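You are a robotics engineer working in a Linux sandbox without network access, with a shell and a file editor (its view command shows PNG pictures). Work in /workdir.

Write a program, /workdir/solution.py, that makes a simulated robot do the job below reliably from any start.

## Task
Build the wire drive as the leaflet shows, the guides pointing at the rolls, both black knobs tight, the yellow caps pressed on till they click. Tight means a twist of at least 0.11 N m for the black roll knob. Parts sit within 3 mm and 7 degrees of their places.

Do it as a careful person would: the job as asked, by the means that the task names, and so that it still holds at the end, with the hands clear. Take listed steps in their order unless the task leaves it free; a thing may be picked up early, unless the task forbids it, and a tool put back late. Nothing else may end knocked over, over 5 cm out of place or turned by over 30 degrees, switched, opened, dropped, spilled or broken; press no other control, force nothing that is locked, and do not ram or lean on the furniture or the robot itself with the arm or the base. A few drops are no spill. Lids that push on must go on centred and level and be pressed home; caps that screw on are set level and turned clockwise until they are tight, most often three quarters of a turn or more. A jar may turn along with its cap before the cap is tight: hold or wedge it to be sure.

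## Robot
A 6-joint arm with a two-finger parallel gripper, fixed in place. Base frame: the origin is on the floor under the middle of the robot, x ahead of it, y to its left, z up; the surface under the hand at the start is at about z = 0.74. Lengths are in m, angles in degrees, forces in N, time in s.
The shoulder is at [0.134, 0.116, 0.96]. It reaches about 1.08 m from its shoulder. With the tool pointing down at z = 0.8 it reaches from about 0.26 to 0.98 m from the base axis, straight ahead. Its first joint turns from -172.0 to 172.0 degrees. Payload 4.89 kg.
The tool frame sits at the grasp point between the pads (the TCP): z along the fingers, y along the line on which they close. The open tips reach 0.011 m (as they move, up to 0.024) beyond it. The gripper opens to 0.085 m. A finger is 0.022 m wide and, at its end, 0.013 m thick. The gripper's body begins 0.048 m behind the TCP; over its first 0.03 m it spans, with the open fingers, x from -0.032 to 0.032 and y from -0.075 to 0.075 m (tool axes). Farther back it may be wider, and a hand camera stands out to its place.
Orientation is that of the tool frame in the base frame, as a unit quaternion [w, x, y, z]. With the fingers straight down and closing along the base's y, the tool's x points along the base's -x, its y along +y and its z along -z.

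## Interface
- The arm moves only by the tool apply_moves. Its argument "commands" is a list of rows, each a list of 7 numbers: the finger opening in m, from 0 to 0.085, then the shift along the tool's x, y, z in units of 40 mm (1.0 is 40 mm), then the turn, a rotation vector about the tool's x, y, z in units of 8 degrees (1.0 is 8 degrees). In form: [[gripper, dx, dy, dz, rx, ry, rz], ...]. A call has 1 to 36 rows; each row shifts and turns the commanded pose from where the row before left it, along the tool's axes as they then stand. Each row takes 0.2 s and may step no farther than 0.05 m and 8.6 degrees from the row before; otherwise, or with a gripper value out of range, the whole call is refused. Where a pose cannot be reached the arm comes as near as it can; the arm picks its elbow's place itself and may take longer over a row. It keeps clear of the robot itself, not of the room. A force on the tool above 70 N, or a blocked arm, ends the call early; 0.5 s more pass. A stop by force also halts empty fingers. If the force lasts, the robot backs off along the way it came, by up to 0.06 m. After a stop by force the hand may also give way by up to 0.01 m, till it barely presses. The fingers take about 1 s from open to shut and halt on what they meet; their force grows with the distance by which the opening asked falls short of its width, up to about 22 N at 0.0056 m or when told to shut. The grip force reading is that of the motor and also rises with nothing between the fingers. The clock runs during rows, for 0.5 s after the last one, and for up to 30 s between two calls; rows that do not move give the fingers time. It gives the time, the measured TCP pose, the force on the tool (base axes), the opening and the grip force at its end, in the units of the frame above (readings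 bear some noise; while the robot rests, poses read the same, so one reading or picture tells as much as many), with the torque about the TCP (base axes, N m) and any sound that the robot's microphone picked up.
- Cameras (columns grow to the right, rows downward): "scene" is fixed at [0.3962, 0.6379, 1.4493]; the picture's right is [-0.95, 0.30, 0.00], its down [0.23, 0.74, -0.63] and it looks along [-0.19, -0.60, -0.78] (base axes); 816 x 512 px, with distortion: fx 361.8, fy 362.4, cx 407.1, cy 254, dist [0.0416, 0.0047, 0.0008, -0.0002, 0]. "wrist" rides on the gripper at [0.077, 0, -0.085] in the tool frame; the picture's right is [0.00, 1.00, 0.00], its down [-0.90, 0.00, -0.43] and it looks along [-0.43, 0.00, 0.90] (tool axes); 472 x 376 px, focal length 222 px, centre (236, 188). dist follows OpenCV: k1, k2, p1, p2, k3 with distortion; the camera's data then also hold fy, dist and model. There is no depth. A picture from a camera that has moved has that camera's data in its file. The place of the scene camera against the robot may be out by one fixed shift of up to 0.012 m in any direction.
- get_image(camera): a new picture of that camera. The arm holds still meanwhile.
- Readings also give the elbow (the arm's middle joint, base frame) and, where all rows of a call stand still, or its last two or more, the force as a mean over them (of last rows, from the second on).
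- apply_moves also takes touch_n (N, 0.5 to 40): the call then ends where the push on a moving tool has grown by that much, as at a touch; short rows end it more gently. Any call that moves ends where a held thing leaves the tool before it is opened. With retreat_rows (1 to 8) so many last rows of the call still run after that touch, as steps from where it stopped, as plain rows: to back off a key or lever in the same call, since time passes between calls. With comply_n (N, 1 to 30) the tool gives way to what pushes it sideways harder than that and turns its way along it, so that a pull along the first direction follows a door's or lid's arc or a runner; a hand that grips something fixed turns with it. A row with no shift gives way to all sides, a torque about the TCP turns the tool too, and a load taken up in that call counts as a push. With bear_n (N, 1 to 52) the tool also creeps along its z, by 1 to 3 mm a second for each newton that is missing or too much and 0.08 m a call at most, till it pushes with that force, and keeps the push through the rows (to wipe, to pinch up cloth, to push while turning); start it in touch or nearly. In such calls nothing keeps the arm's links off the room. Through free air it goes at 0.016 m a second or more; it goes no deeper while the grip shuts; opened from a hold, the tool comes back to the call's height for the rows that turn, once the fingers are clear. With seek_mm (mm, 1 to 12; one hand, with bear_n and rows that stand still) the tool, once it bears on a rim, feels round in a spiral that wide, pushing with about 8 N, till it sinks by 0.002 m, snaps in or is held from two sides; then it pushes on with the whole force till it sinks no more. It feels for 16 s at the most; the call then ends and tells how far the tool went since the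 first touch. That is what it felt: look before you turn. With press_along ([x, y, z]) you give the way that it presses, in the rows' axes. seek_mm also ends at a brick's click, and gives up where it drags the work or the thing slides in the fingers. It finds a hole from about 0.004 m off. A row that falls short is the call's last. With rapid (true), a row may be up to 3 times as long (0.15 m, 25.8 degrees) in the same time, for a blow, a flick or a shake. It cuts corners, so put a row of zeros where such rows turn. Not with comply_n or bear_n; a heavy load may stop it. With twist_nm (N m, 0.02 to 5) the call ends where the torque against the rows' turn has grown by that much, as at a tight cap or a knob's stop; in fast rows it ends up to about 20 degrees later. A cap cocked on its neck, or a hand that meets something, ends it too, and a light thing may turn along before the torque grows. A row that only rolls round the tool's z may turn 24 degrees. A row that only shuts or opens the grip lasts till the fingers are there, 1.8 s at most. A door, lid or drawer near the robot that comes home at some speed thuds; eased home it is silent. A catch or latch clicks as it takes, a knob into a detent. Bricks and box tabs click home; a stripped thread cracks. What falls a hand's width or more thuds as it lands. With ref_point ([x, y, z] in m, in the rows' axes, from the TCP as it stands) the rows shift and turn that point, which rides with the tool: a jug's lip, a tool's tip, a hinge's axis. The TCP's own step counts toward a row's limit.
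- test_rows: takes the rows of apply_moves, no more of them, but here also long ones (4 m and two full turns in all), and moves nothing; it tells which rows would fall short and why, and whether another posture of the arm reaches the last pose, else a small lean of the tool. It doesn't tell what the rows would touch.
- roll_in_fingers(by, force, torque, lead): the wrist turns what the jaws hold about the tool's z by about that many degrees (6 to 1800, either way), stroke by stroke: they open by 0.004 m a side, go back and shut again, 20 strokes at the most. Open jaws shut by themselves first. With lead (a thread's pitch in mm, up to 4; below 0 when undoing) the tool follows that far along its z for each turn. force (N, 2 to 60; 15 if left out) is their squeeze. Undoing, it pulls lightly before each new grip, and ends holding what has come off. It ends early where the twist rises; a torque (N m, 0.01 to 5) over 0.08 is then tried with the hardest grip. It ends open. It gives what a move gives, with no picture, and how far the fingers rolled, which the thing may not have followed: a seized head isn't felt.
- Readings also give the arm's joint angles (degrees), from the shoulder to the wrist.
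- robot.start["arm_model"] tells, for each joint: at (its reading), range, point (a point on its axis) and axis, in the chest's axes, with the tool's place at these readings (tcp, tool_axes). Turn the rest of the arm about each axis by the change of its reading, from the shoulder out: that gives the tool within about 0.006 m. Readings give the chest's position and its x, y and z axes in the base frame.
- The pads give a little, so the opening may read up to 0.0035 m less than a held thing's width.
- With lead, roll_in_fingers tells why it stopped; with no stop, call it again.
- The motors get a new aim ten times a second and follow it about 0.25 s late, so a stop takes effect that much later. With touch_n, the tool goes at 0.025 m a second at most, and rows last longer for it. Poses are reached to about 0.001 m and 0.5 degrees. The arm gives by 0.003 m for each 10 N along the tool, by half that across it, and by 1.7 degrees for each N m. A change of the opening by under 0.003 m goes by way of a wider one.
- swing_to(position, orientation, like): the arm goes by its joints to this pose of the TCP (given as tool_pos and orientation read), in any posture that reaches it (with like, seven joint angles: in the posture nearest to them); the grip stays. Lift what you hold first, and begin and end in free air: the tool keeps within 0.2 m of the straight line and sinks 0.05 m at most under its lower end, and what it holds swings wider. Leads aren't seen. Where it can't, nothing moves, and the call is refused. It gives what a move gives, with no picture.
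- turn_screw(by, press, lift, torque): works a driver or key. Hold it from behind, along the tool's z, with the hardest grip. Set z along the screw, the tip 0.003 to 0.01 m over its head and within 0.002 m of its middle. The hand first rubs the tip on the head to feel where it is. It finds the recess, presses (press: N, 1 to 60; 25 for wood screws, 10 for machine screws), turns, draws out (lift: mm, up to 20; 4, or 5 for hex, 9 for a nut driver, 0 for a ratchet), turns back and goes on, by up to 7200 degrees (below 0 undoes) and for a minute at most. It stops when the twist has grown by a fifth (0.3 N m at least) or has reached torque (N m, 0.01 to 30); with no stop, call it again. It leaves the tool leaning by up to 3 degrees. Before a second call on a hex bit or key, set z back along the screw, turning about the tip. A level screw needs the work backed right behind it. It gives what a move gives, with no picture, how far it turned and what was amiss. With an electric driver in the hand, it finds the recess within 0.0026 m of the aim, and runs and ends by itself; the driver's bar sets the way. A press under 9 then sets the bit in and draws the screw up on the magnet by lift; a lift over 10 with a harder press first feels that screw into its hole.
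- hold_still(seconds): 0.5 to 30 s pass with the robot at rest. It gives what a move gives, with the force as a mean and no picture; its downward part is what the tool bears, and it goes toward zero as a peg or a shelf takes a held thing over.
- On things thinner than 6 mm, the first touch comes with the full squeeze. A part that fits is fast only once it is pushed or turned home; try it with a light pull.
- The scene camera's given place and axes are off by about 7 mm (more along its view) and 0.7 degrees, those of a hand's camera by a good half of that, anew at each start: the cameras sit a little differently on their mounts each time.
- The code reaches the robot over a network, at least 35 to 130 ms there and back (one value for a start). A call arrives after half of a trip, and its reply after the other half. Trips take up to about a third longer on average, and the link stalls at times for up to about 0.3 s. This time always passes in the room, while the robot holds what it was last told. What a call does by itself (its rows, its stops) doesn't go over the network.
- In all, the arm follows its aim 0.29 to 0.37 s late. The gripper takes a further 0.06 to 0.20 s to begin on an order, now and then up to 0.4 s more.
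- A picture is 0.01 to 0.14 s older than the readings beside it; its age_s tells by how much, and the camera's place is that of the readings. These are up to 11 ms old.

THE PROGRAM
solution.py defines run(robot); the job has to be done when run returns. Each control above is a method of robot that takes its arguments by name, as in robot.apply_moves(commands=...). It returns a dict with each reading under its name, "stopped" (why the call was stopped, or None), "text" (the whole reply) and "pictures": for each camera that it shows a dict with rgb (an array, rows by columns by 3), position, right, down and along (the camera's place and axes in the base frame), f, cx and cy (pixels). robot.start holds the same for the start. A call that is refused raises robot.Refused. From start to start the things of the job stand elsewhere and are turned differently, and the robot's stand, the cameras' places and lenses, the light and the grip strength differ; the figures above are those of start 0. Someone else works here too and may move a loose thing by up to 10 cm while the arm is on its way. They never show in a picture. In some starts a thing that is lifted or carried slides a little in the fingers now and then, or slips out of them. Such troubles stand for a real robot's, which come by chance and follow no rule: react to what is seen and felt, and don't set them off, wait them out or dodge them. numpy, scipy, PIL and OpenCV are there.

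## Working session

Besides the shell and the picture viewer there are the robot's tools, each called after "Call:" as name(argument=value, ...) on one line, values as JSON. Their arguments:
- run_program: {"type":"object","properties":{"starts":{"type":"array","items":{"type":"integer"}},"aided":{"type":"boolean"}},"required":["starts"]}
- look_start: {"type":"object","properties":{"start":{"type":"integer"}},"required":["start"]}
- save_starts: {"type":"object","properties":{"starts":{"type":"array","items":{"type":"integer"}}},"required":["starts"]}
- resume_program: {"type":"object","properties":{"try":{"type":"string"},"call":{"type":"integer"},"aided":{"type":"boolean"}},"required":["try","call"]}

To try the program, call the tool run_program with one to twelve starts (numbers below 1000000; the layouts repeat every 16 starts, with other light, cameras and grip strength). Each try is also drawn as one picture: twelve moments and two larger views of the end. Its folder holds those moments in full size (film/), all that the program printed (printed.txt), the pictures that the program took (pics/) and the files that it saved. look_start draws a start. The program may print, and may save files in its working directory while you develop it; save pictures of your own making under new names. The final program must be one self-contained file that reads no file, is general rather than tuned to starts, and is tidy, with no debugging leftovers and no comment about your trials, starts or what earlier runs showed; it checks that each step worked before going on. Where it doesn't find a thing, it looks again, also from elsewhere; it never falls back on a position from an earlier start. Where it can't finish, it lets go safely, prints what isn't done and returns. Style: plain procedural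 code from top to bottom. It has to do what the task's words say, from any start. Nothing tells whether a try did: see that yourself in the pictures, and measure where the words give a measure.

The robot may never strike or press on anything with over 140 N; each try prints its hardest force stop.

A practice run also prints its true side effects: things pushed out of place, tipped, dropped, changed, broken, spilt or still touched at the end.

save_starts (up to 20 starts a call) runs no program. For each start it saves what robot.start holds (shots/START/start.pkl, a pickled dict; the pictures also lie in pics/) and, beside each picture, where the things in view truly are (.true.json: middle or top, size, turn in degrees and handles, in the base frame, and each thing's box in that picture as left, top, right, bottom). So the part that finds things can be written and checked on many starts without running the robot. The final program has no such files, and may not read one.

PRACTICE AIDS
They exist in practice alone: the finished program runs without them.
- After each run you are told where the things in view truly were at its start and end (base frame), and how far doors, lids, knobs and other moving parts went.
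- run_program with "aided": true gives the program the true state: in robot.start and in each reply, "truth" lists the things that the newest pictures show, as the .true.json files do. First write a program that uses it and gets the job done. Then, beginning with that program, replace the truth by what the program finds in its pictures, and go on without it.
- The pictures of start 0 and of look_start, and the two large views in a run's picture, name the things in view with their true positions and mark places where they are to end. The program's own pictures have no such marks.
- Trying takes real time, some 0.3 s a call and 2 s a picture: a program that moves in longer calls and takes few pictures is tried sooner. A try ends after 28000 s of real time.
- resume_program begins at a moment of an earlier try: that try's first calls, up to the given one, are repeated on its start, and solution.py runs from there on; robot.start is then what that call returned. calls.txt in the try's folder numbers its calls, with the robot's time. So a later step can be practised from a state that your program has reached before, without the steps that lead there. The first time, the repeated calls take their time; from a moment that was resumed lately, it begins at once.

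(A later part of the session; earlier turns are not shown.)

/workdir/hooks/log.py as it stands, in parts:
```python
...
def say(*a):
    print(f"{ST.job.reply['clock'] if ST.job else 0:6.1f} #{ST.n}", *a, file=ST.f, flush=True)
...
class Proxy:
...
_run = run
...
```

Call:
run_program(starts=[80,81,82,83,85,86,87,88,89,90], aided=true)

```text
start 80: the program crashed; ended at 362 s after 118 calls; force stops 0; side effects: none; picture: runs/019_start80/film.png
truly, at the start (base frame, m): small pinion middle [0.543, 0.122, 0.75], turned -98.0 degrees; guide block middle [0.526, 0.182, 0.756], turned 26.0 degrees; blue inlet guide middle [0.845, 0.142, 0.747], turned 168.0 degrees; brass outlet guide middle [0.77, -0.167, 0.747], turned -81.0 degrees; large gear middle [0.807, 0.029, 0.751], turned -55.0 degrees; feed roll middle [0.605, 0.306, 0.746], turned -50.0 degrees; red pressure arm middle [0.704, 0.24, 0.749], turned 32.0 degrees; orange tensioner middle [0.694, -0.315, 0.747], turned 23.0 degrees; large gear middle [0.821, -0.073, 0.751], turned -70.0 degrees; feed roll middle [0.552, -0.236, 0.746], turned 30.0 degrees; green pressure arm middle [0.674, -0.186, 0.749], turned 70.0 degrees; orange tensioner middle [0.885, -0.115, 0.747], turned 88.0 degrees; black roll knob middle [0.671, 0.369, 0.749], turned 170.0 degrees; yellow pivot cap middle [0.569, 0.397, 0.747], turned 51.0 degrees; black roll knob middle [0.695, -0.379, 0.749], turned 150.0 degrees; yellow pivot cap middle [0.78, -0.295, 0.747], turned -38.0 degrees
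truly, at the end (base frame, m): small pinion middle [0.543, 0.122, 0.75], turned -98.0 degrees; guide block middle [0.778, 0.306, 0.748], turned 104.0 degrees; blue inlet guide middle [0.845, 0.142, 0.747], turned 168.0 degrees; brass outlet guide middle [0.77, -0.167, 0.747], turned -81.0 degrees; feed roll middle [0.605, 0.306, 0.746], turned -50.0 degrees; red pressure arm middle [0.704, 0.24, 0.749], turned 32.0 degrees; orange tensioner middle [0.694, -0.315, 0.747], turned 23.0 degrees; large gear middle [0.821, -0.073, 0.751], turned -70.0 degrees; feed roll middle [0.552, -0.236, 0.746], turned 30.0 degrees; green pressure arm middle [0.674, -0.186, 0.749], turned 70.0 degrees; orange tensioner middle [0.885, -0.115, 0.747], turned 88.0 degrees; black roll knob middle [0.671, 0.369, 0.749], turned 170.0 degrees; yellow pivot cap middle [0.569, 0.397, 0.747], turned 51.0 degrees; black roll knob middle [0.695, -0.379, 0.749], turned 150.0 degrees; yellow pivot cap middle [0.78, -0.295, 0.747], turned -38.0 degrees; spool of stainless wire middle [1.065, 0.47, 0.767], turned -110.0 degrees
Traceback (most recent call last):
  File "solution.py", line 1562, in run
    try: _run(Proxy(robot))
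         ~~~~^^^^^^^^^^^^^^
  File "solution.py", line 1488, in run
    do_step(job, step)
    ~~~~~~~^^^^^^^^^^^
  File "solution.py", line 1581, in do_step
    try: _step(job, step)
         ~~~~~^^^^^^^^^^^
  File "solution.py", line 1475, in do_step
    return fit_part(job, *step)
  File "solution.py", line 1537, in inner
    try: r = f(*a, **k)
             ~^^^^^^^^^
  File "solution.py", line 1427, in fit_part
    part = take_part(job, name)
  File "solution.py", line 1537, in inner
    try: r = f(*a, **k)
             ~^^^^^^^^^
  File "solution.py", line 1417, in take_part
    part = locate(job, name)
  File "solution.py", line 1537, in inner
    try: r = f(*a, **k)
             ~^^^^^^^^^
  File "solution.py", line 1046, in locate
    part = inspect(job, max(known, key=lambda part: quality(job, part)))
  File "solution.py", line 1541, in inner
    after(r, *a); return r
    ~~~~~^^^^^^^
  File "solution.py", line 1548, in <lambda>
    watch('inspect', lambda r, job, p: say('inspect', sight(p), '->', sight(r), versus(r.name, r.frame) if r else ''))
                                                      ~~~~~^^^
  File "solution.py", line 1543, in sight
    def sight(p): return p and f"{p.name}{'' if p.upright else '*'} {uv(middle_of(p))[:2]} f{p.fill:.2f} s{p.support:.2f} c{p.clutter:.2f} v{p.seen:.2f} q{quality(ST.job, p):.1f}"
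                                                                                                                            ^^^^^^^^^
AttributeError: 'types.SimpleNamespace' object has no attribute 'clutter'

start 81: the program crashed; ended at 456 s after 211 calls; force stops 0; side effects: none; picture: runs/019_start81/film.png
truly, at the start (base frame, m): small pinion middle [0.254, 0.701, 0.75], turned 97.0 degrees; guide block middle [0.546, 0.737, 0.756], turned -127.0 degrees; blue inlet guide middle [0.454, 0.716, 0.747], turned 88.0 degrees; brass outlet guide middle [0.728, 0.515, 0.747], turned 133.0 degrees; large gear middle [0.367, 0.674, 0.751], turned 173.0 degrees; feed roll middle [0.184, 0.894, 0.746], turned 71.0 degrees; red pressure arm middle [0.404, 0.846, 0.749], turned -138.0 degrees; orange tensioner middle [0.7, 0.604, 0.747], turned -49.0 degrees; large gear middle [0.597, 0.418, 0.751], turned 128.0 degrees; feed roll middle [0.852, 0.251, 0.746], turned -133.0 degrees; green pressure arm middle [0.864, 0.425, 0.749], turned -53.0 degrees; orange tensioner middle [0.797, 0.189, 0.747], turned 153.0 degrees; black roll knob middle [0.123, 0.786, 0.749], turned 151.0 degrees; yellow pivot cap middle [0.333, 0.733, 0.747], turned 120.0 degrees; black roll knob middle [0.709, 0.341, 0.749], turned 124.0 degrees; yellow pivot cap middle [0.907, 0.284, 0.747], turned -29.0 degrees
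truly, at the end (base frame, m): small pinion middle [0.487, 0.515, 0.822], turned 71.0 degrees; guide block middle [0.515, 0.543, 0.828], turned -45.0 degrees; blue inlet guide middle [0.454, 0.716, 0.747], turned 88.0 degrees; brass outlet guide middle [0.728, 0.515, 0.747], turned 133.0 degrees; large gear middle [0.48, 0.553, 0.823], turned -163.0 degrees; feed roll middle [0.686, 0.431, 0.746], turned 102.0 degrees; red pressure arm middle [0.404, 0.846, 0.749], turned -138.0 degrees; orange tensioner middle [0.7, 0.604, 0.747], turned -49.0 degrees; large gear middle [0.525, 0.507, 0.823], turned 73.0 degrees; feed roll middle [0.48, 0.553, 0.828], turned -16.0 degrees; green pressure arm middle [0.864, 0.425, 0.749], turned -53.0 degrees; orange tensioner middle [0.797, 0.189, 0.747], turned 153.0 degrees; black roll knob middle [0.123, 0.786, 0.749], turned 151.0 degrees; yellow pivot cap middle [0.333, 0.733, 0.747], turned 120.0 degrees; black roll knob middle [0.709, 0.341, 0.749], turned 124.0 degrees; yellow pivot cap middle [0.907, 0.284, 0.747], turned -29.0 degrees
Traceback (most recent call last):
  File "solution.py", line 1562, in run
    try: _run(Proxy(robot))
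         ~~~~^^^^^^^^^^^^^^
  File "solution.py", line 1488, in run
    do_step(job, step)
    ~~~~~~~^^^^^^^^^^^
  File "solution.py", line 1581, in do_step
    try: _step(job, step)
         ~~~~~^^^^^^^^^^^
  File "solution.py", line 1475, in do_step
    return fit_part(job, *step)
  File "solution.py", line 1537, in inner
    try: r = f(*a, **k)
             ~^^^^^^^^^
  File "solution.py", line 1427, in fit_part
    part = take_part(job, name)
  File "solution.py", line 1537, in inner
    try: r = f(*a, **k)
             ~^^^^^^^^^
  File "solution.py", line 1417, in take_part
    part = locate(job, name)
  File "solution.py", line 1537, in inner
    try: r = f(*a, **k)
             ~^^^^^^^^^
  File "solution.py", line 1046, in locate
    part = inspect(job, max(known, key=lambda part: quality(job, part)))
  File "solution.py", line 1541, in inner
    after(r, *a); return r
    ~~~~~^^^^^^^
  File "solution.py", line 1548, in <lambda>
    watch('inspect', lambda r, job, p: say('inspect', sight(p), '->', sight(r), versus(r.name, r.frame) if r else ''))
                                                      ~~~~~^^^
  File "solution.py", line 1543, in sight
    def sight(p): return p and f"{p.name}{'' if p.upright else '*'} {uv(middle_of(p))[:2]} f{p.fill:.2f} s{p.support:.2f} c{p.clutter:.2f} v{p.seen:.2f} q{quality(ST.job, p):.1f}"
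                                                                                                                            ^^^^^^^^^
AttributeError: 'types.SimpleNamespace' object has no attribute 'clutter'

start 82: the program crashed; ended at 214 s after 71 calls; force stops 0; side effects: none; picture: runs/019_start82/film.png
truly, at the start (base frame, m): small pinion middle [0.209, 0.68, 0.75], turned 94.0 degrees; guide block middle [0.258, 0.767, 0.756], turned -15.0 degrees; blue inlet guide middle [0.237, 0.818, 0.747], turned -146.0 degrees; brass outlet guide middle [0.589, 0.607, 0.747], turned 134.0 degrees; large gear middle [0.354, 0.898, 0.751], turned 101.0 degrees; feed roll middle [0.02, 0.747, 0.746], turned -32.0 degrees; red pressure arm middle [0.51, 0.694, 0.749], turned 152.0 degrees; orange tensioner middle [0.582, 0.546, 0.747], turned 134.0 degrees; large gear middle [0.643, 0.293, 0.751], turned 93.0 degrees; feed roll middle [0.549, 0.209, 0.746], turned -27.0 degrees; green pressure arm middle [0.44, 0.386, 0.749], turned -54.0 degrees; orange tensioner middle [0.744, 0.451, 0.747], turned 95.0 degrees; black roll knob middle [0.142, 0.773, 0.749], turned -156.0 degrees; yellow pivot cap middle [0.1, 0.825, 0.747], turned 37.0 degrees; black roll knob middle [0.524, 0.346, 0.749], turned -114.0 degrees; yellow pivot cap middle [0.645, 0.484, 0.747], turned -147.0 degrees
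truly, at the end (base frame, m): small pinion middle [0.209, 0.68, 0.75], turned 94.0 degrees; guide block middle [0.519, 0.473, 0.747], turned -55.0 degrees; blue inlet guide middle [0.237, 0.818, 0.747], turned -146.0 degrees; brass outlet guide middle [0.589, 0.607, 0.747], turned 134.0 degrees; large gear middle [0.354, 0.898, 0.751], turned 101.0 degrees; feed roll middle [0.02, 0.747, 0.746], turned -32.0 degrees; red pressure arm middle [0.51, 0.694, 0.749], turned 152.0 degrees; orange tensioner middle [0.582, 0.546, 0.747], turned 134.0 degrees; large gear middle [0.643, 0.293, 0.751], turned 93.0 degrees; feed roll middle [0.549, 0.209, 0.746], turned -27.0 degrees; green pressure arm middle [0.44, 0.386, 0.749], turned -54.0 degrees; orange tensioner middle [0.744, 0.451, 0.747], turned 95.0 degrees; black roll knob middle [0.142, 0.773, 0.749], turned -156.0 degrees; yellow pivot cap middle [0.1, 0.825, 0.747], turned 37.0 degrees; black roll knob middle [0.524, 0.346, 0.749], turned -114.0 degrees; yellow pivot cap middle [0.645, 0.484, 0.747], turned -147.0 degrees
Traceback (most recent call last):
  File "solution.py", line 1562, in run
    try: _run(Proxy(robot))
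         ~~~~^^^^^^^^^^^^^^
  File "solution.py", line 1488, in run
    do_step(job, step)
    ~~~~~~~^^^^^^^^^^^
  File "solution.py", line 1581, in do_step
    try: _step(job, step)
         ~~~~~^^^^^^^^^^^
  File "solution.py", line 1475, in do_step
    return fit_part(job, *step)
  File "solution.py", line 1537, in inner
    try: r = f(*a, **k)
             ~^^^^^^^^^
  File "solution.py", line 1427, in fit_part
    part = take_part(job, name)
  File "solution.py", line 1537, in inner
    try: r = f(*a, **k)
             ~^^^^^^^^^
  File "solution.py", line 1417, in take_part
    part = locate(job, name)
  File "solution.py", line 1537, in inner
    try: r = f(*a, **k)
             ~^^^^^^^^^
  File "solution.py", line 1046, in locate
    part = inspect(job, max(known, key=lambda part: quality(job, part)))
  File "solution.py", line 1541, in inner
    after(r, *a); return r
    ~~~~~^^^^^^^
  File "solution.py", line 1548, in <lambda>
    watch('inspect', lambda r, job, p: say('inspect', sight(p), '->', sight(r), versus(r.name, r.frame) if r else ''))
                                                      ~~~~~^^^
  File "solution.py", line 1543, in sight
    def sight(p): return p and f"{p.name}{'' if p.upright else '*'} {uv(middle_of(p))[:2]} f{p.fill:.2f} s{p.support:.2f} c{p.clutter:.2f} v{p.seen:.2f} q{quality(ST.job, p):.1f}"
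                                                                                                                            ^^^^^^^^^
AttributeError: 'types.SimpleNamespace' object has no attribute 'clutter'

start 83: the program crashed; ended at 350 s after 135 calls; force stops 0; side effects: none; picture: runs/019_start83/film.png
truly, at the start (base frame, m): small pinion middle [0.03, 0.911, 0.75], turned -66.0 degrees; guide block middle [0.275, 0.712, 0.756], turned -1.0 degrees; blue inlet guide middle [0.253, 0.851, 0.747], turned 169.0 degrees; brass outlet guide middle [0.66, 0.595, 0.747], turned 138.0 degrees; large gear middle [0.125, 0.964, 0.751], turned -60.0 degrees; feed roll middle [0.118, 0.844, 0.746], turned 42.0 degrees; red pressure arm middle [0.318, 0.783, 0.749], turned 161.0 degrees; orange tensioner middle [0.78, 0.387, 0.747], turned 17.0 degrees; large gear middle [0.772, 0.29, 0.751], turned 143.0 degrees; feed roll middle [0.619, 0.207, 0.746], turned -88.0 degrees; green pressure arm middle [0.561, 0.685, 0.749], turned 80.0 degrees; orange tensioner middle [0.704, 0.263, 0.747], turned 101.0 degrees; black roll knob middle [0.117, 0.773, 0.749], turned -49.0 degrees; yellow pivot cap middle [0.186, 0.845, 0.747], turned -155.0 degrees; black roll knob middle [0.543, 0.302, 0.749], turned 151.0 degrees; yellow pivot cap middle [0.536, 0.489, 0.747], turned 141.0 degrees
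truly, at the end (base frame, m): small pinion middle [0.253, 0.706, 0.75], turned 103.0 degrees; guide block middle [0.409, 0.579, 0.828], turned -45.0 degrees; blue inlet guide middle [0.253, 0.851, 0.747], turned 169.0 degrees; large gear middle [0.125, 0.964, 0.751], turned -60.0 degrees; feed roll middle [0.118, 0.844, 0.746], turned 42.0 degrees; red pressure arm middle [0.318, 0.783, 0.749], turned 161.0 degrees; orange tensioner middle [0.78, 0.387, 0.747], turned 17.0 degrees; large gear middle [0.772, 0.29, 0.751], turned 143.0 degrees; green pressure arm middle [0.561, 0.685, 0.749], turned 80.0 degrees; black roll knob middle [0.117, 0.773, 0.749], turned -49.0 degrees; yellow pivot cap middle [0.186, 0.845, 0.747], turned -155.0 degrees; leaflet middle [0.653, 0.88, 0.873], turned -36.0 degrees
Traceback (most recent call last):
  File "solution.py", line 1562, in run
    try: _run(Proxy(robot))
         ~~~~^^^^^^^^^^^^^^
  File "solution.py", line 1488, in run
    do_step(job, step)
    ~~~~~~~^^^^^^^^^^^
  File "solution.py", line 1581, in do_step
    try: _step(job, step)
         ~~~~~^^^^^^^^^^^
  File "solution.py", line 1475, in do_step
    return fit_part(job, *step)
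  File "solution.py", line 1537, in inner
    try: r = f(*a, **k)
             ~^^^^^^^^^
  File "solution.py", line 1427, in fit_part
    part = take_part(job, name)
  File "solution.py", line 1537, in inner
    try: r = f(*a, **k)
             ~^^^^^^^^^
  File "solution.py", line 1417, in take_part
    part = locate(job, name)
  File "solution.py", line 1537, in inner
    try: r = f(*a, **k)
             ~^^^^^^^^^
  File "solution.py", line 1046, in locate
    part = inspect(job, max(known, key=lambda part: quality(job, part)))
  File "solution.py", line 1541, in inner
    after(r, *a); return r
    ~~~~~^^^^^^^
  File "solution.py", line 1548, in <lambda>
    watch('inspect', lambda r, job, p: say('inspect', sight(p), '->', sight(r), versus(r.name, r.frame) if r else ''))
                                                      ~~~~~^^^
  File "solution.py", line 1543, in sight
    def sight(p): return p and f"{p.name}{'' if p.upright else '*'} {uv(middle_of(p))[:2]} f{p.fill:.2f} s{p.support:.2f} c{p.clutter:.2f} v{p.seen:.2f} q{quality(ST.job, p):.1f}"
                                                                                                                            ^^^^^^^^^
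AttributeError: 'types.SimpleNamespace' object has no attribute 'clutter'

start 85: the program crashed; ended at 2122 s after 647 calls; force stops 0; side effects: none; picture: runs/019_start85/film.png
truly, at the start (base frame, m): small pinion middle [0.125, 0.887, 0.75], turned 60.0 degrees; guide block middle [-0.005, 0.676, 0.756], turned 85.0 degrees; blue inlet guide middle [0.398, 0.727, 0.747], turned 145.0 degrees; brass outlet guide middle [0.574, 0.453, 0.747], turned -163.0 degrees; large gear middle [-0.065, 0.775, 0.751], turned 99.0 degrees; feed roll middle [0.17, 0.676, 0.746], turned 109.0 degrees; red pressure arm middle [0.281, 0.779, 0.749], turned -44.0 degrees; orange tensioner middle [0.508, 0.474, 0.747], turned -147.0 degrees; large gear middle [0.355, 0.343, 0.751], turned -83.0 degrees; feed roll middle [0.591, 0.247, 0.746], turned 156.0 degrees; green pressure arm middle [0.617, 0.118, 0.749], turned -177.0 degrees; orange tensioner middle [0.598, 0.349, 0.747], turned -78.0 degrees; black roll knob middle [0.103, 0.624, 0.749], turned 124.0 degrees; yellow pivot cap middle [0.198, 0.611, 0.747], turned 55.0 degrees; black roll knob middle [0.5, 0.231, 0.749], turned 175.0 degrees; yellow pivot cap middle [0.724, 0.183, 0.747], turned -112.0 degrees
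truly, at the end (base frame, m): small pinion middle [0.31, 0.48, 0.822], turned 22.0 degrees; guide block middle [0.339, 0.508, 0.828], turned -45.0 degrees; blue inlet guide middle [0.279, 0.568, 0.828], turned 135.0 degrees; feed roll middle [0.17, 0.676, 0.746], turned 109.0 degrees; red pressure arm middle [0.324, 0.56, 0.832], turned -43.0 degrees; orange tensioner middle [0.54, 0.696, 0.747], turned 140.0 degrees; large gear middle [0.462, 0.474, 0.751], turned -30.0 degrees; feed roll middle [0.591, 0.247, 0.746], turned 156.0 degrees; green pressure arm middle [0.268, 0.744, 0.749], turned -176.0 degrees; orange tensioner middle [0.598, 0.349, 0.747], turned -78.0 degrees; black roll knob middle [0.303, 0.518, 0.844], turned 32.0 degrees; black roll knob middle [0.424, 0.284, 0.749], turned 176.0 degrees; yellow pivot cap middle [0.724, 0.183, 0.747], turned -112.0 degrees; leaflet middle [0.568, 0.809, 0.873], turned -40.0 degrees; spool of stainless wire middle [0.314, 1.121, 0.767], turned -65.0 degrees
Traceback (most recent call last):
  File "solution.py", line 1562, in run
    try: _run(Proxy(robot))
         ~~~~^^^^^^^^^^^^^^
  File "solution.py", line 1488, in run
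    do_step(job, step)
    ~~~~~~~^^^^^^^^^^^
  File "solution.py", line 1581, in do_step
    try: _step(job, step)
         ~~~~~^^^^^^^^^^^
  File "solution.py", line 1475, in do_step
    return fit_part(job, *step)
  File "solution.py", line 1537, in inner
    try: r = f(*a, **k)
             ~^^^^^^^^^
  File "solution.py", line 1427, in fit_part
    part = take_part(job, name)
  File "solution.py", line 1537, in inner
    try: r = f(*a, **k)
             ~^^^^^^^^^
  File "solution.py", line 1417, in take_part
    part = locate(job, name)
  File "solution.py", line 1537, in inner
    try: r = f(*a, **k)
             ~^^^^^^^^^
  File "solution.py", line 1046, in locate
    part = inspect(job, max(known, key=lambda part: quality(job, part)))
  File "solution.py", line 1541, in inner
    after(r, *a); return r
    ~~~~~^^^^^^^
  File "solution.py", line 1548, in <lambda>
    watch('inspect', lambda r, job, p: say('inspect', sight(p), '->', sight(r), versus(r.name, r.frame) if r else ''))
                                                      ~~~~~^^^
  File "solution.py", line 1543, in sight
    def sight(p): return p and f"{p.name}{'' if p.upright else '*'} {uv(middle_of(p))[:2]} f{p.fill:.2f} s{p.support:.2f} c{p.clutter:.2f} v{p.seen:.2f} q{quality(ST.job, p):.1f}"
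                                                                                                                            ^^^^^^^^^
AttributeError: 'types.SimpleNamespace' object has no attribute 'clutter'

start 86: the program crashed; ended at 255 s after 86 calls; force stops 0; side effects: none; picture: runs/019_start86/film.png
truly, at the start (base frame, m): small pinion middle [0.218, 0.8, 0.75], turned -169.0 degrees; guide block middle [0.408, 0.753, 0.756], turned 132.0 degrees; blue inlet guide middle [0.357, 0.793, 0.747], turned 114.0 degrees; brass outlet guide middle [0.722, 0.508, 0.747], turned -159.0 degrees; large gear middle [0.337, 0.882, 0.751], turned -176.0 degrees; feed roll middle [0.19, 0.667, 0.746], turned -34.0 degrees; red pressure arm middle [0.511, 0.697, 0.749], turned 61.0 degrees; orange tensioner middle [0.741, 0.357, 0.747], turned 8.0 degrees; large gear middle [0.682, 0.446, 0.751], turned 40.0 degrees; feed roll middle [0.578, 0.281, 0.746], turned -16.0 degrees; green pressure arm middle [0.474, 0.401, 0.749], turned 81.0 degrees; orange tensioner middle [0.663, 0.227, 0.747], turned -152.0 degrees; black roll knob middle [0.178, 0.852, 0.749], turned 119.0 degrees; yellow pivot cap middle [0.256, 0.881, 0.747], turned -127.0 degrees; black roll knob middle [0.599, 0.437, 0.749], turned 26.0 degrees; yellow pivot cap middle [0.76, 0.284, 0.747], turned -54.0 degrees
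truly, at the end (base frame, m): small pinion middle [0.218, 0.8, 0.75], turned -169.0 degrees; guide block middle [0.27, 0.731, 0.747], turned 56.0 degrees; blue inlet guide middle [0.357, 0.793, 0.747], turned 114.0 degrees; brass outlet guide middle [0.722, 0.508, 0.747], turned -159.0 degrees; large gear middle [0.337, 0.882, 0.751], turned -176.0 degrees; feed roll middle [0.19, 0.667, 0.746], turned -34.0 degrees; red pressure arm middle [0.511, 0.697, 0.749], turned 61.0 degrees; orange tensioner middle [0.741, 0.357, 0.747], turned 8.0 degrees; large gear middle [0.682, 0.446, 0.751], turned 40.0 degrees; feed roll middle [0.578, 0.281, 0.746], turned -16.0 degrees; green pressure arm middle [0.474, 0.401, 0.749], turned 81.0 degrees; orange tensioner middle [0.663, 0.227, 0.747], turned -152.0 degrees; black roll knob middle [0.178, 0.852, 0.749], turned 119.0 degrees; yellow pivot cap middle [0.256, 0.881, 0.747], turned -127.0 degrees; black roll knob middle [0.599, 0.437, 0.749], turned 26.0 degrees; yellow pivot cap middle [0.76, 0.284, 0.747], turned -54.0 degrees
Traceback (most recent call last):
  File "solution.py", line 1562, in run
    try: _run(Proxy(robot))
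         ~~~~^^^^^^^^^^^^^^
  File "solution.py", line 1488, in run
    do_step(job, step)
    ~~~~~~~^^^^^^^^^^^
  File "solution.py", line 1581, in do_step
    try: _step(job, step)
         ~~~~~^^^^^^^^^^^
  File "solution.py", line 1475, in do_step
    return fit_part(job, *step)
  File "solution.py", line 1537, in inner
    try: r = f(*a, **k)
             ~^^^^^^^^^
  File "solution.py", line 1427, in fit_part
    part = take_part(job, name)
  File "solution.py", line 1537, in inner
    try: r = f(*a, **k)
             ~^^^^^^^^^
  File "solution.py", line 1417, in take_part
    part = locate(job, name)
  File "solution.py", line 1537, in inner
    try: r = f(*a, **k)
             ~^^^^^^^^^
  File "solution.py", line 1046, in locate
    part = inspect(job, max(known, key=lambda part: quality(job, part)))
  File "solution.py", line 1541, in inner
    after(r, *a); return r
    ~~~~~^^^^^^^
  File "solution.py", line 1548, in <lambda>
    watch('inspect', lambda r, job, p: say('inspect', sight(p), '->', sight(r), versus(r.name, r.frame) if r else ''))
                                                      ~~~~~^^^
  File "solution.py", line 1543, in sight
    def sight(p): return p and f"{p.name}{'' if p.upright else '*'} {uv(middle_of(p))[:2]} f{p.fill:.2f} s{p.support:.2f} c{p.clutter:.2f} v{p.seen:.2f} q{quality(ST.job, p):.1f}"
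                                                                                                                            ^^^^^^^^^
AttributeError: 'types.SimpleNamespace' object has no attribute 'clutter'

start 87: the program ran to its end; ended at 2164 s after 727 calls; force stops 0; side effects: none; picture: runs/019_start87/film.png
truly, at the start (base frame, m): small pinion middle [0.221, 0.673, 0.75], turned 168.0 degrees; guide block middle [0.299, 0.777, 0.756], turned 37.0 degrees; blue inlet guide middle [0.516, 0.81, 0.747], turned -85.0 degrees; brass outlet guide middle [0.651, 0.527, 0.747], turned 112.0 degrees; large gear middle [0.286, 0.56, 0.751], turned 46.0 degrees; feed roll middle [0.232, 0.803, 0.746], turned 33.0 degrees; red pressure arm middle [0.414, 0.715, 0.749], turned 108.0 degrees; orange tensioner middle [0.533, 0.657, 0.747], turned 44.0 degrees; large gear middle [0.525, 0.403, 0.751], turned -152.0 degrees; feed roll middle [0.622, 0.232, 0.746], turned 177.0 degrees; green pressure arm middle [0.875, 0.307, 0.749], turned -171.0 degrees; orange tensioner middle [0.575, 0.465, 0.747], turned -66.0 degrees; black roll knob middle [0.109, 0.769, 0.749], turned -66.0 degrees; yellow pivot cap middle [0.35, 0.76, 0.747], turned -158.0 degrees; black roll knob middle [0.635, 0.383, 0.749], turned -146.0 degrees; yellow pivot cap middle [0.717, 0.504, 0.747], turned -123.0 degrees
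truly, at the end (base frame, m): small pinion middle [0.316, 0.661, 0.75], turned -174.0 degrees; guide block middle [0.444, 0.543, 0.828], turned -45.0 degrees; blue inlet guide middle [0.385, 0.603, 0.828], turned 135.0 degrees; brass outlet guide middle [0.503, 0.484, 0.828], turned -45.0 degrees; large gear middle [0.409, 0.553, 0.823], turned 25.0 degrees; feed roll middle [0.232, 0.803, 0.746], turned 33.0 degrees; red pressure arm middle [0.431, 0.596, 0.832], turned -44.0 degrees; orange tensioner middle [0.451, 0.649, 0.833], turned 46.0 degrees; large gear middle [0.55, 0.434, 0.757], turned -141.0 degrees; feed roll middle [0.622, 0.232, 0.746], turned 177.0 degrees; green pressure arm middle [0.497, 0.529, 0.832], turned -46.0 degrees; orange tensioner middle [0.567, 0.462, 0.747], turned -66.0 degrees; black roll knob middle [0.109, 0.769, 0.749], turned -66.0 degrees; yellow pivot cap middle [0.465, 0.587, 0.846], turned -174.0 degrees; black roll knob middle [0.409, 0.553, 0.844], turned -141.0 degrees; yellow pivot cap middle [0.488, 0.564, 0.846], turned -168.0 degrees

start 88: the program ran to its end; ended at 2227 s after 847 calls; force stops 0; side effects: none; picture: runs/019_start88/film.png
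truly, at the start (base frame, m): small pinion middle [0.802, -0.516, 0.75], turned -67.0 degrees; guide block middle [0.831, -0.287, 0.756], turned 38.0 degrees; blue inlet guide middle [0.774, -0.419, 0.747], turned 23.0 degrees; brass outlet guide middle [0.596, -0.833, 0.747], turned -119.0 degrees; large gear middle [0.965, -0.366, 0.751], turned -16.0 degrees; feed roll middle [0.882, -0.075, 0.746], turned -37.0 degrees; red pressure arm middle [0.639, -0.298, 0.749], turned -121.0 degrees; orange tensioner middle [0.544, -0.579, 0.747], turned 48.0 degrees; large gear middle [0.54, -0.709, 0.751], turned 64.0 degrees; feed roll middle [0.374, -0.603, 0.746], turned 131.0 degrees; green pressure arm middle [0.457, -0.53, 0.749], turned -11.0 degrees; orange tensioner middle [0.461, -0.777, 0.747], turned -18.0 degrees; black roll knob middle [0.729, -0.186, 0.749], turned 101.0 degrees; yellow pivot cap middle [0.891, -0.242, 0.747], turned -143.0 degrees; black roll knob middle [0.318, -0.707, 0.749], turned -64.0 degrees; yellow pivot cap middle [0.22, -0.704, 0.747], turned -85.0 degrees
truly, at the end (base frame, m): small pinion middle [0.586, -0.416, 0.822], turned -62.0 degrees; guide block middle [0.613, -0.445, 0.829], turned 45.0 degrees; blue inlet guide middle [0.674, -0.385, 0.828], turned 45.0 degrees; brass outlet guide middle [0.555, -0.504, 0.828], turned -135.0 degrees; large gear middle [0.578, -0.454, 0.823], turned -113.0 degrees; feed roll middle [0.579, -0.453, 0.828], turned -146.0 degrees; red pressure arm middle [0.666, -0.43, 0.832], turned -133.0 degrees; orange tensioner middle [0.627, -0.442, 0.837], turned -55.0 degrees; large gear middle [0.623, -0.409, 0.823], turned 170.0 degrees; feed roll middle [0.623, -0.408, 0.828], turned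 -132.0 degrees; green pressure arm middle [0.601, -0.496, 0.832], turned -137.0 degrees; orange tensioner middle [0.718, -0.448, 0.83], turned -45.0 degrees; black roll knob middle [0.589, -0.39, 0.821], turned 29.0 degrees; yellow pivot cap middle [0.658, -0.465, 0.846], turned -156.0 degrees; black roll knob middle [0.624, -0.409, 0.844], turned 141.0 degrees; yellow pivot cap middle [0.601, -0.538, 0.83], turned -159.0 degrees

start 89: the program crashed; ended at 286 s after 95 calls; force stops 0; side effects: none; picture: runs/019_start89/film.png
truly, at the start (base frame, m): small pinion middle [0.618, -0.063, 0.75], turned -148.0 degrees; guide block middle [0.836, 0.188, 0.756], turned -135.0 degrees; blue inlet guide middle [0.851, -0.072, 0.747], turned 42.0 degrees; brass outlet guide middle [0.641, -0.346, 0.747], turned 93.0 degrees; large gear middle [0.806, -0.27, 0.751], turned -46.0 degrees; feed roll middle [0.743, -0.009, 0.746], turned -125.0 degrees; red pressure arm middle [0.777, -0.131, 0.749], turned 2.0 degrees; orange tensioner middle [0.378, -0.476, 0.747], turned 0.0 degrees; large gear middle [0.396, -0.329, 0.751], turned -136.0 degrees; feed roll middle [0.28, -0.388, 0.746], turned -124.0 degrees; green pressure arm middle [0.511, -0.363, 0.749], turned 107.0 degrees; orange tensioner middle [0.415, -0.22, 0.747], turned -51.0 degrees; black roll knob middle [0.71, 0.072, 0.749], turned 171.0 degrees; yellow pivot cap middle [0.972, 0.055, 0.747], turned -30.0 degrees; black roll knob middle [0.278, -0.49, 0.749], turned -178.0 degrees; yellow pivot cap middle [0.502, -0.484, 0.747], turned -21.0 degrees
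truly, at the end (base frame, m): guide block middle [0.812, 0.064, 0.756], turned 85.0 degrees; blue inlet guide middle [0.851, -0.072, 0.747], turned 42.0 degrees; brass outlet guide middle [0.641, -0.346, 0.747], turned 93.0 degrees; large gear middle [0.806, -0.27, 0.751], turned -46.0 degrees; feed roll middle [0.743, -0.009, 0.746], turned -125.0 degrees; red pressure arm middle [0.777, -0.131, 0.749], turned 2.0 degrees; orange tensioner middle [0.378, -0.476, 0.747], turned 0.0 degrees; large gear middle [0.396, -0.329, 0.751], turned -136.0 degrees; feed roll middle [0.28, -0.388, 0.746], turned -124.0 degrees; green pressure arm middle [0.511, -0.363, 0.749], turned 107.0 degrees; orange tensioner middle [0.415, -0.22, 0.747], turned -51.0 degrees; black roll knob middle [0.71, 0.072, 0.749], turned 171.0 degrees; yellow pivot cap middle [0.972, 0.055, 0.747], turned -30.0 degrees; black roll knob middle [0.278, -0.49, 0.749], turned -178.0 degrees; yellow pivot cap middle [0.502, -0.484, 0.747], turned -21.0 degrees; spool of stainless wire middle [1.191, -0.173, 0.767], turned -155.0 degrees
Traceback (most recent call last):
  File "solution.py", line 1562, in run
    try: _run(Proxy(robot))
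         ~~~~^^^^^^^^^^^^^^
  File "solution.py", line 1488, in run
    do_step(job, step)
    ~~~~~~~^^^^^^^^^^^
  File "solution.py", line 1581, in do_step
    try: _step(job, step)
         ~~~~~^^^^^^^^^^^
  File "solution.py", line 1475, in do_step
    return fit_part(job, *step)
  File "solution.py", line 1537, in inner
    try: r = f(*a, **k)
             ~^^^^^^^^^
  File "solution.py", line 1427, in fit_part
    part = take_part(job, name)
  File "solution.py", line 1537, in inner
    try: r = f(*a, **k)
             ~^^^^^^^^^
  File "solution.py", line 1417, in take_part
    part = locate(job, name)
  File "solution.py", line 1537, in inner
    try: r = f(*a, **k)
             ~^^^^^^^^^
  File "solution.py", line 1046, in locate
    part = inspect(job, max(known, key=lambda part: quality(job, part)))
  File "solution.py", line 1541, in inner
    after(r, *a); return r
    ~~~~~^^^^^^^
  File "solution.py", line 1548, in <lambda>
    watch('inspect', lambda r, job, p: say('inspect', sight(p), '->', sight(r), versus(r.name, r.frame) if r else ''))
                                                      ~~~~~^^^
  File "solution.py", line 1543, in sight
    def sight(p): return p and f"{p.name}{'' if p.upright else '*'} {uv(middle_of(p))[:2]} f{p.fill:.2f} s{p.support:.2f} c{p.clutter:.2f} v{p.seen:.2f} q{quality(ST.job, p):.1f}"
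                                                                                                                            ^^^^^^^^^
AttributeError: 'types.SimpleNamespace' object has no attribute 'clutter'

start 90: the program crashed; ended at 238 s after 75 calls; force stops 0; side effects: none; picture: runs/019_start90/film.png
truly, at the start (base frame, m): small pinion middle [0.203, 0.509, 0.75], turned -14.0 degrees; guide block middle [0.352, 0.804, 0.756], turned 94.0 degrees; blue inlet guide middle [0.232, 0.658, 0.747], turned -111.0 degrees; brass outlet guide middle [0.633, 0.346, 0.747], turned 149.0 degrees; large gear middle [0.165, 0.575, 0.751], turned 152.0 degrees; feed roll middle [0.097, 0.641, 0.746], turned 130.0 degrees; red pressure arm middle [0.526, 0.559, 0.749], turned -20.0 degrees; orange tensioner middle [0.35, 0.312, 0.747], turned -19.0 degrees; large gear middle [0.444, 0.32, 0.751], turned 15.0 degrees; feed roll middle [0.58, 0.264, 0.746], turned 158.0 degrees; green pressure arm middle [0.555, 0.454, 0.749], turned -128.0 degrees; orange tensioner middle [0.709, 0.392, 0.747], turned 52.0 degrees; black roll knob middle [0.062, 0.776, 0.749], turned 144.0 degrees; yellow pivot cap middle [0.197, 0.882, 0.747], turned -37.0 degrees; black roll knob middle [0.524, 0.18, 0.749], turned 99.0 degrees; yellow pivot cap middle [0.636, 0.09, 0.747], turned -152.0 degrees
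truly, at the end (base frame, m): small pinion middle [0.203, 0.509, 0.75], turned -14.0 degrees; guide block middle [0.323, 0.706, 0.756], turned -121.0 degrees; blue inlet guide middle [0.232, 0.658, 0.747], turned -111.0 degrees; brass outlet guide middle [0.633, 0.346, 0.747], turned 149.0 degrees; large gear middle [0.165, 0.575, 0.751], turned 152.0 degrees; feed roll middle [0.097, 0.641, 0.746], turned 130.0 degrees; red pressure arm middle [0.526, 0.559, 0.749], turned -20.0 degrees; orange tensioner middle [0.35, 0.312, 0.747], turned -19.0 degrees; large gear middle [0.444, 0.32, 0.751], turned 15.0 degrees; feed roll middle [0.58, 0.264, 0.746], turned 158.0 degrees; green pressure arm middle [0.555, 0.454, 0.749], turned -128.0 degrees; orange tensioner middle [0.709, 0.392, 0.747], turned 52.0 degrees; black roll knob middle [0.062, 0.776, 0.749], turned 144.0 degrees; yellow pivot cap middle [0.197, 0.882, 0.747], turned -37.0 degrees; black roll knob middle [0.524, 0.18, 0.749], turned 99.0 degrees; yellow pivot cap middle [0.636, 0.09, 0.747], turned -152.0 degrees
Traceback (most recent call last):
  File "solution.py", line 1562, in run
    try: _run(Proxy(robot))
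         ~~~~^^^^^^^^^^^^^^
  File "solution.py", line 1488, in run
    do_step(job, step)
    ~~~~~~~^^^^^^^^^^^
  File "solution.py", line 1581, in do_step
    try: _step(job, step)
         ~~~~~^^^^^^^^^^^
  File "solution.py", line 1475, in do_step
    return fit_part(job, *step)
  File "solution.py", line 1537, in inner
    try: r = f(*a, **k)
             ~^^^^^^^^^
  File "solution.py", line 1427, in fit_part
    part = take_part(job, name)
  File "solution.py", line 1537, in inner
    try: r = f(*a, **k)
             ~^^^^^^^^^
  File "solution.py", line 1417, in take_part
    part = locate(job, name)
  File "solution.py", line 1537, in inner
    try: r = f(*a, **k)
             ~^^^^^^^^^
  File "solution.py", line 1046, in locate
    part = inspect(job, max(known, key=lambda part: quality(job, part)))
  File "solution.py", line 1541, in inner
    after(r, *a); return r
    ~~~~~^^^^^^^
  File "solution.py", line 1548, in <lambda>
    watch('inspect', lambda r, job, p: say('inspect', sight(p), '->', sight(r), versus(r.name, r.frame) if r else ''))
                                                      ~~~~~^^^
  File "solution.py", line 1543, in sight
    def sight(p): return p and f"{p.name}{'' if p.upright else '*'} {uv(middle_of(p))[:2]} f{p.fill:.2f} s{p.support:.2f} c{p.clutter:.2f} v{p.seen:.2f} q{quality(ST.job, p):.1f}"
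                                                                                                                            ^^^^^^^^^
AttributeError: 'types.SimpleNamespace' object has no attribute 'clutter'
```

```bash
cd /workdir && python3 - <<'E'
s=open('hooks/log.py').read()
s=s.replace("        after(r, *a); return r","        try: after(r, *a)\n        except Exception as e: say('LOGERR', name, repr(e))\n        return r")
s=s.replace("c{p.clutter:.2f}","c{getattr(p,'clutter',0):.2f}")
s=s.replace("    try: _run(Proxy(robot))\n","    try: _run(Proxy(robot))\n    except Exception: say('!! CRASH', traceback.format_exc()[-900:]); sys.stdout.write('CRASH\\n')\n")
open('hooks/log.py','w').write(s)
E
for r in 80 81 82 83 86 89 90; do echo == $r; grep -E "DROPPED|STRAY|!!|grip|put down|GAVE" runs/019_start$r/log.txt | cut -c1-170; done
```

```text
== 80
 129.9 #35   grip final lean0 t0 w14 o28 m17
 150.7 #47   DROPPED block [-21.   7.]
 150.7 #47 !! fit_part test drop 
 186.8 #64   STRAY block True [  8. -11.   8.] sc0.91 s0.55 lean92 true-est(tool) [ 0.8 -0.7 -0.4] dyaw 24 tilt=90
 186.8 #64   grip FETCH lean92 t0 w30 o44 m-51
 233.1 #72 !! pick_up the fingers did not shut on the block 0.0079
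 256.7 #85   STRAY block True [ -3. -10.   8.] sc0.91 s0.58 lean92 true-est(tool) [ 1.3 -0.7 -0.5] dyaw 36 tilt=90
 256.7 #85   grip FETCH lean92 t0 w30 o44 m-41
 287.3 #92 !! pick_up the fingers did not shut on the block 0.008
 310.9 #105   STRAY block True [-3. -9.  8.] sc0.90 s0.53 lean92 true-est(tool) [ 1.4 -0.  -0.4] dyaw 36 tilt=90
 310.9 #105   grip FETCH lean92 t0 w15 o29 m-50
 355.3 #116   put down [-297.  146.  -54.]
== 81
 107.9 #31   grip final lean0 t0 w16 o30 m16
 137.8 #50   grip final lean0 t0 w16 o30 m17
 173.4 #71   grip final lean0 t0 w18 o32 m15
 192.8 #81   DROPPED gear [-19.  49.]
 192.8 #81 !! fit_part test drop 
 204.4 #86   put down [200.  60. -56.]
 206.8 #88   grip final lean0 t0 w18 o32 m15
 222.8 #96 !! pick_up the fingers did not shut on the gear 0.0
 228.0 #99   grip final lean0 t0 w18 o32 m17
 284.9 #124   grip final lean0 t0 w18 o32 m17
 317.3 #145   grip final lean0 t0 w37 o51 m17
 336.7 #155   DROPPED roll [-80.  37.]
 336.7 #155 !! fit_part test drop 
 380.8 #174   STRAY roll True [-69.  40.  21.] sc0.63 s0.59 lean16 true-est(tool) [-0.7 -0.8  0.6] dyaw 0 tilt=17
 380.8 #174   grip FETCH lean16 t0 w37 o51 m11
 411.8 #185   put down [200.  60. -67.]
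 415.2 #187   grip final lean0 t0 w37 o51 m17
== 82
 112.4 #31   grip final lean0 t0 w16 o30 m17
 129.7 #41   DROPPED block [-74.  -8.]
 129.7 #41 !! fit_part test drop 
 165.4 #58   STRAY block True [-63. -39.   6.] sc0.96 s0.43 lean92 true-est(tool) [-0.7 -2.8 -0.4] dyaw -19 tilt=90
 165.4 #58   grip FETCH lean92 t-30 w14 o28 m-9
 210.4 #69   put down [198.  55. -54.]
== 83
 115.0 #31   grip FETCH lean0 t0 w14 o28 m11
 141.5 #42   put down [-200.   -1.  -55.]
 143.7 #44   grip final lean0 t0 w16 o30 m15
 163.1 #54   DROPPED block [ 87. -23.]
 163.1 #54 !! fit_part test drop 
 195.0 #69   STRAY block False [130.  -0. -21.] sc0.10 s0.17 lean4 true-est(tool) [-37.6 -10.1  55. ] dyaw -79 tilt=0
 209.8 #71   grip final lean0 t0 w14 o28 m16
 245.3 #92   grip final lean0 t0 w16 o30 m17
 265.5 #103   DROPPED pinion [-81. -21.]
 265.5 #103 !! fit_part test drop 
 312.2 #122   STRAY pinion True [-84. -19.  10.] sc0.98 s0.38 lean4 true-est(tool) [-1.  -0.1  0.9] dyaw 0 tilt=0
 312.2 #122   grip FETCH lean4 t0 w16 o30 m12
 348.1 #133   put down [-200.    0.  -62.]
== 86
 119.1 #31   grip FETCH lean0 t0 w16 o30 m13
 142.9 #42   put down [-200.   30.  -57.]
 146.1 #44   grip final lean0 t0 w16 o30 m16
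 165.6 #55   DROPPED block [16. -4.]
 165.6 #55 !! fit_part test drop 
 203.7 #72   STRAY block True [-10.   0.   9.] sc0.92 s0.42 lean89 true-est(tool) [-1.2  1.  -0.3] dyaw -2 tilt=90
 203.7 #72   grip FETCH lean89 t-15 w14 o28 m-37
 248.8 #84   put down [-210.   27.  -55.]
== 89
 104.8 #31   grip final lean0 t0 w14 o28 m16
 123.3 #41   DROPPED block [-55. -24.]
 123.3 #41 !! fit_part test drop 
 167.2 #60   STRAY block True [-27. -20.   9.] sc0.93 s0.43 lean88 true-est(tool) [0.1 1.  0.1] dyaw 25 tilt=90
 167.2 #60   grip FETCH lean88 t0 w32 o46 m-46
 214.2 #68 !! pick_up the fingers did not shut on the block 0.0
 238.2 #81   STRAY block True [-86. -28.   9.] sc0.93 s0.42 lean87 true-est(tool) [0.2 1.2 0.4] dyaw 24 tilt=90
 238.2 #81   grip FETCH lean87 t38 w14 o28 m5
 280.1 #93   put down [-350.   -1.  -54.]
== 90
 128.9 #31   grip final lean0 t0 w14 o28 m10
 151.8 #42   DROPPED block [-74. -16.]
 151.8 #42 !! fit_part test drop 
 197.8 #61   STRAY block True [-75. -14.  17.] sc0.81 s0.48 lean0 true-est(tool) [1.8 0.4 0.1] dyaw 2 tilt=0
 197.8 #61   grip FETCH lean0 t0 w14 o28 m13
 235.8 #73   put down [-200.  149.  -55.]
```

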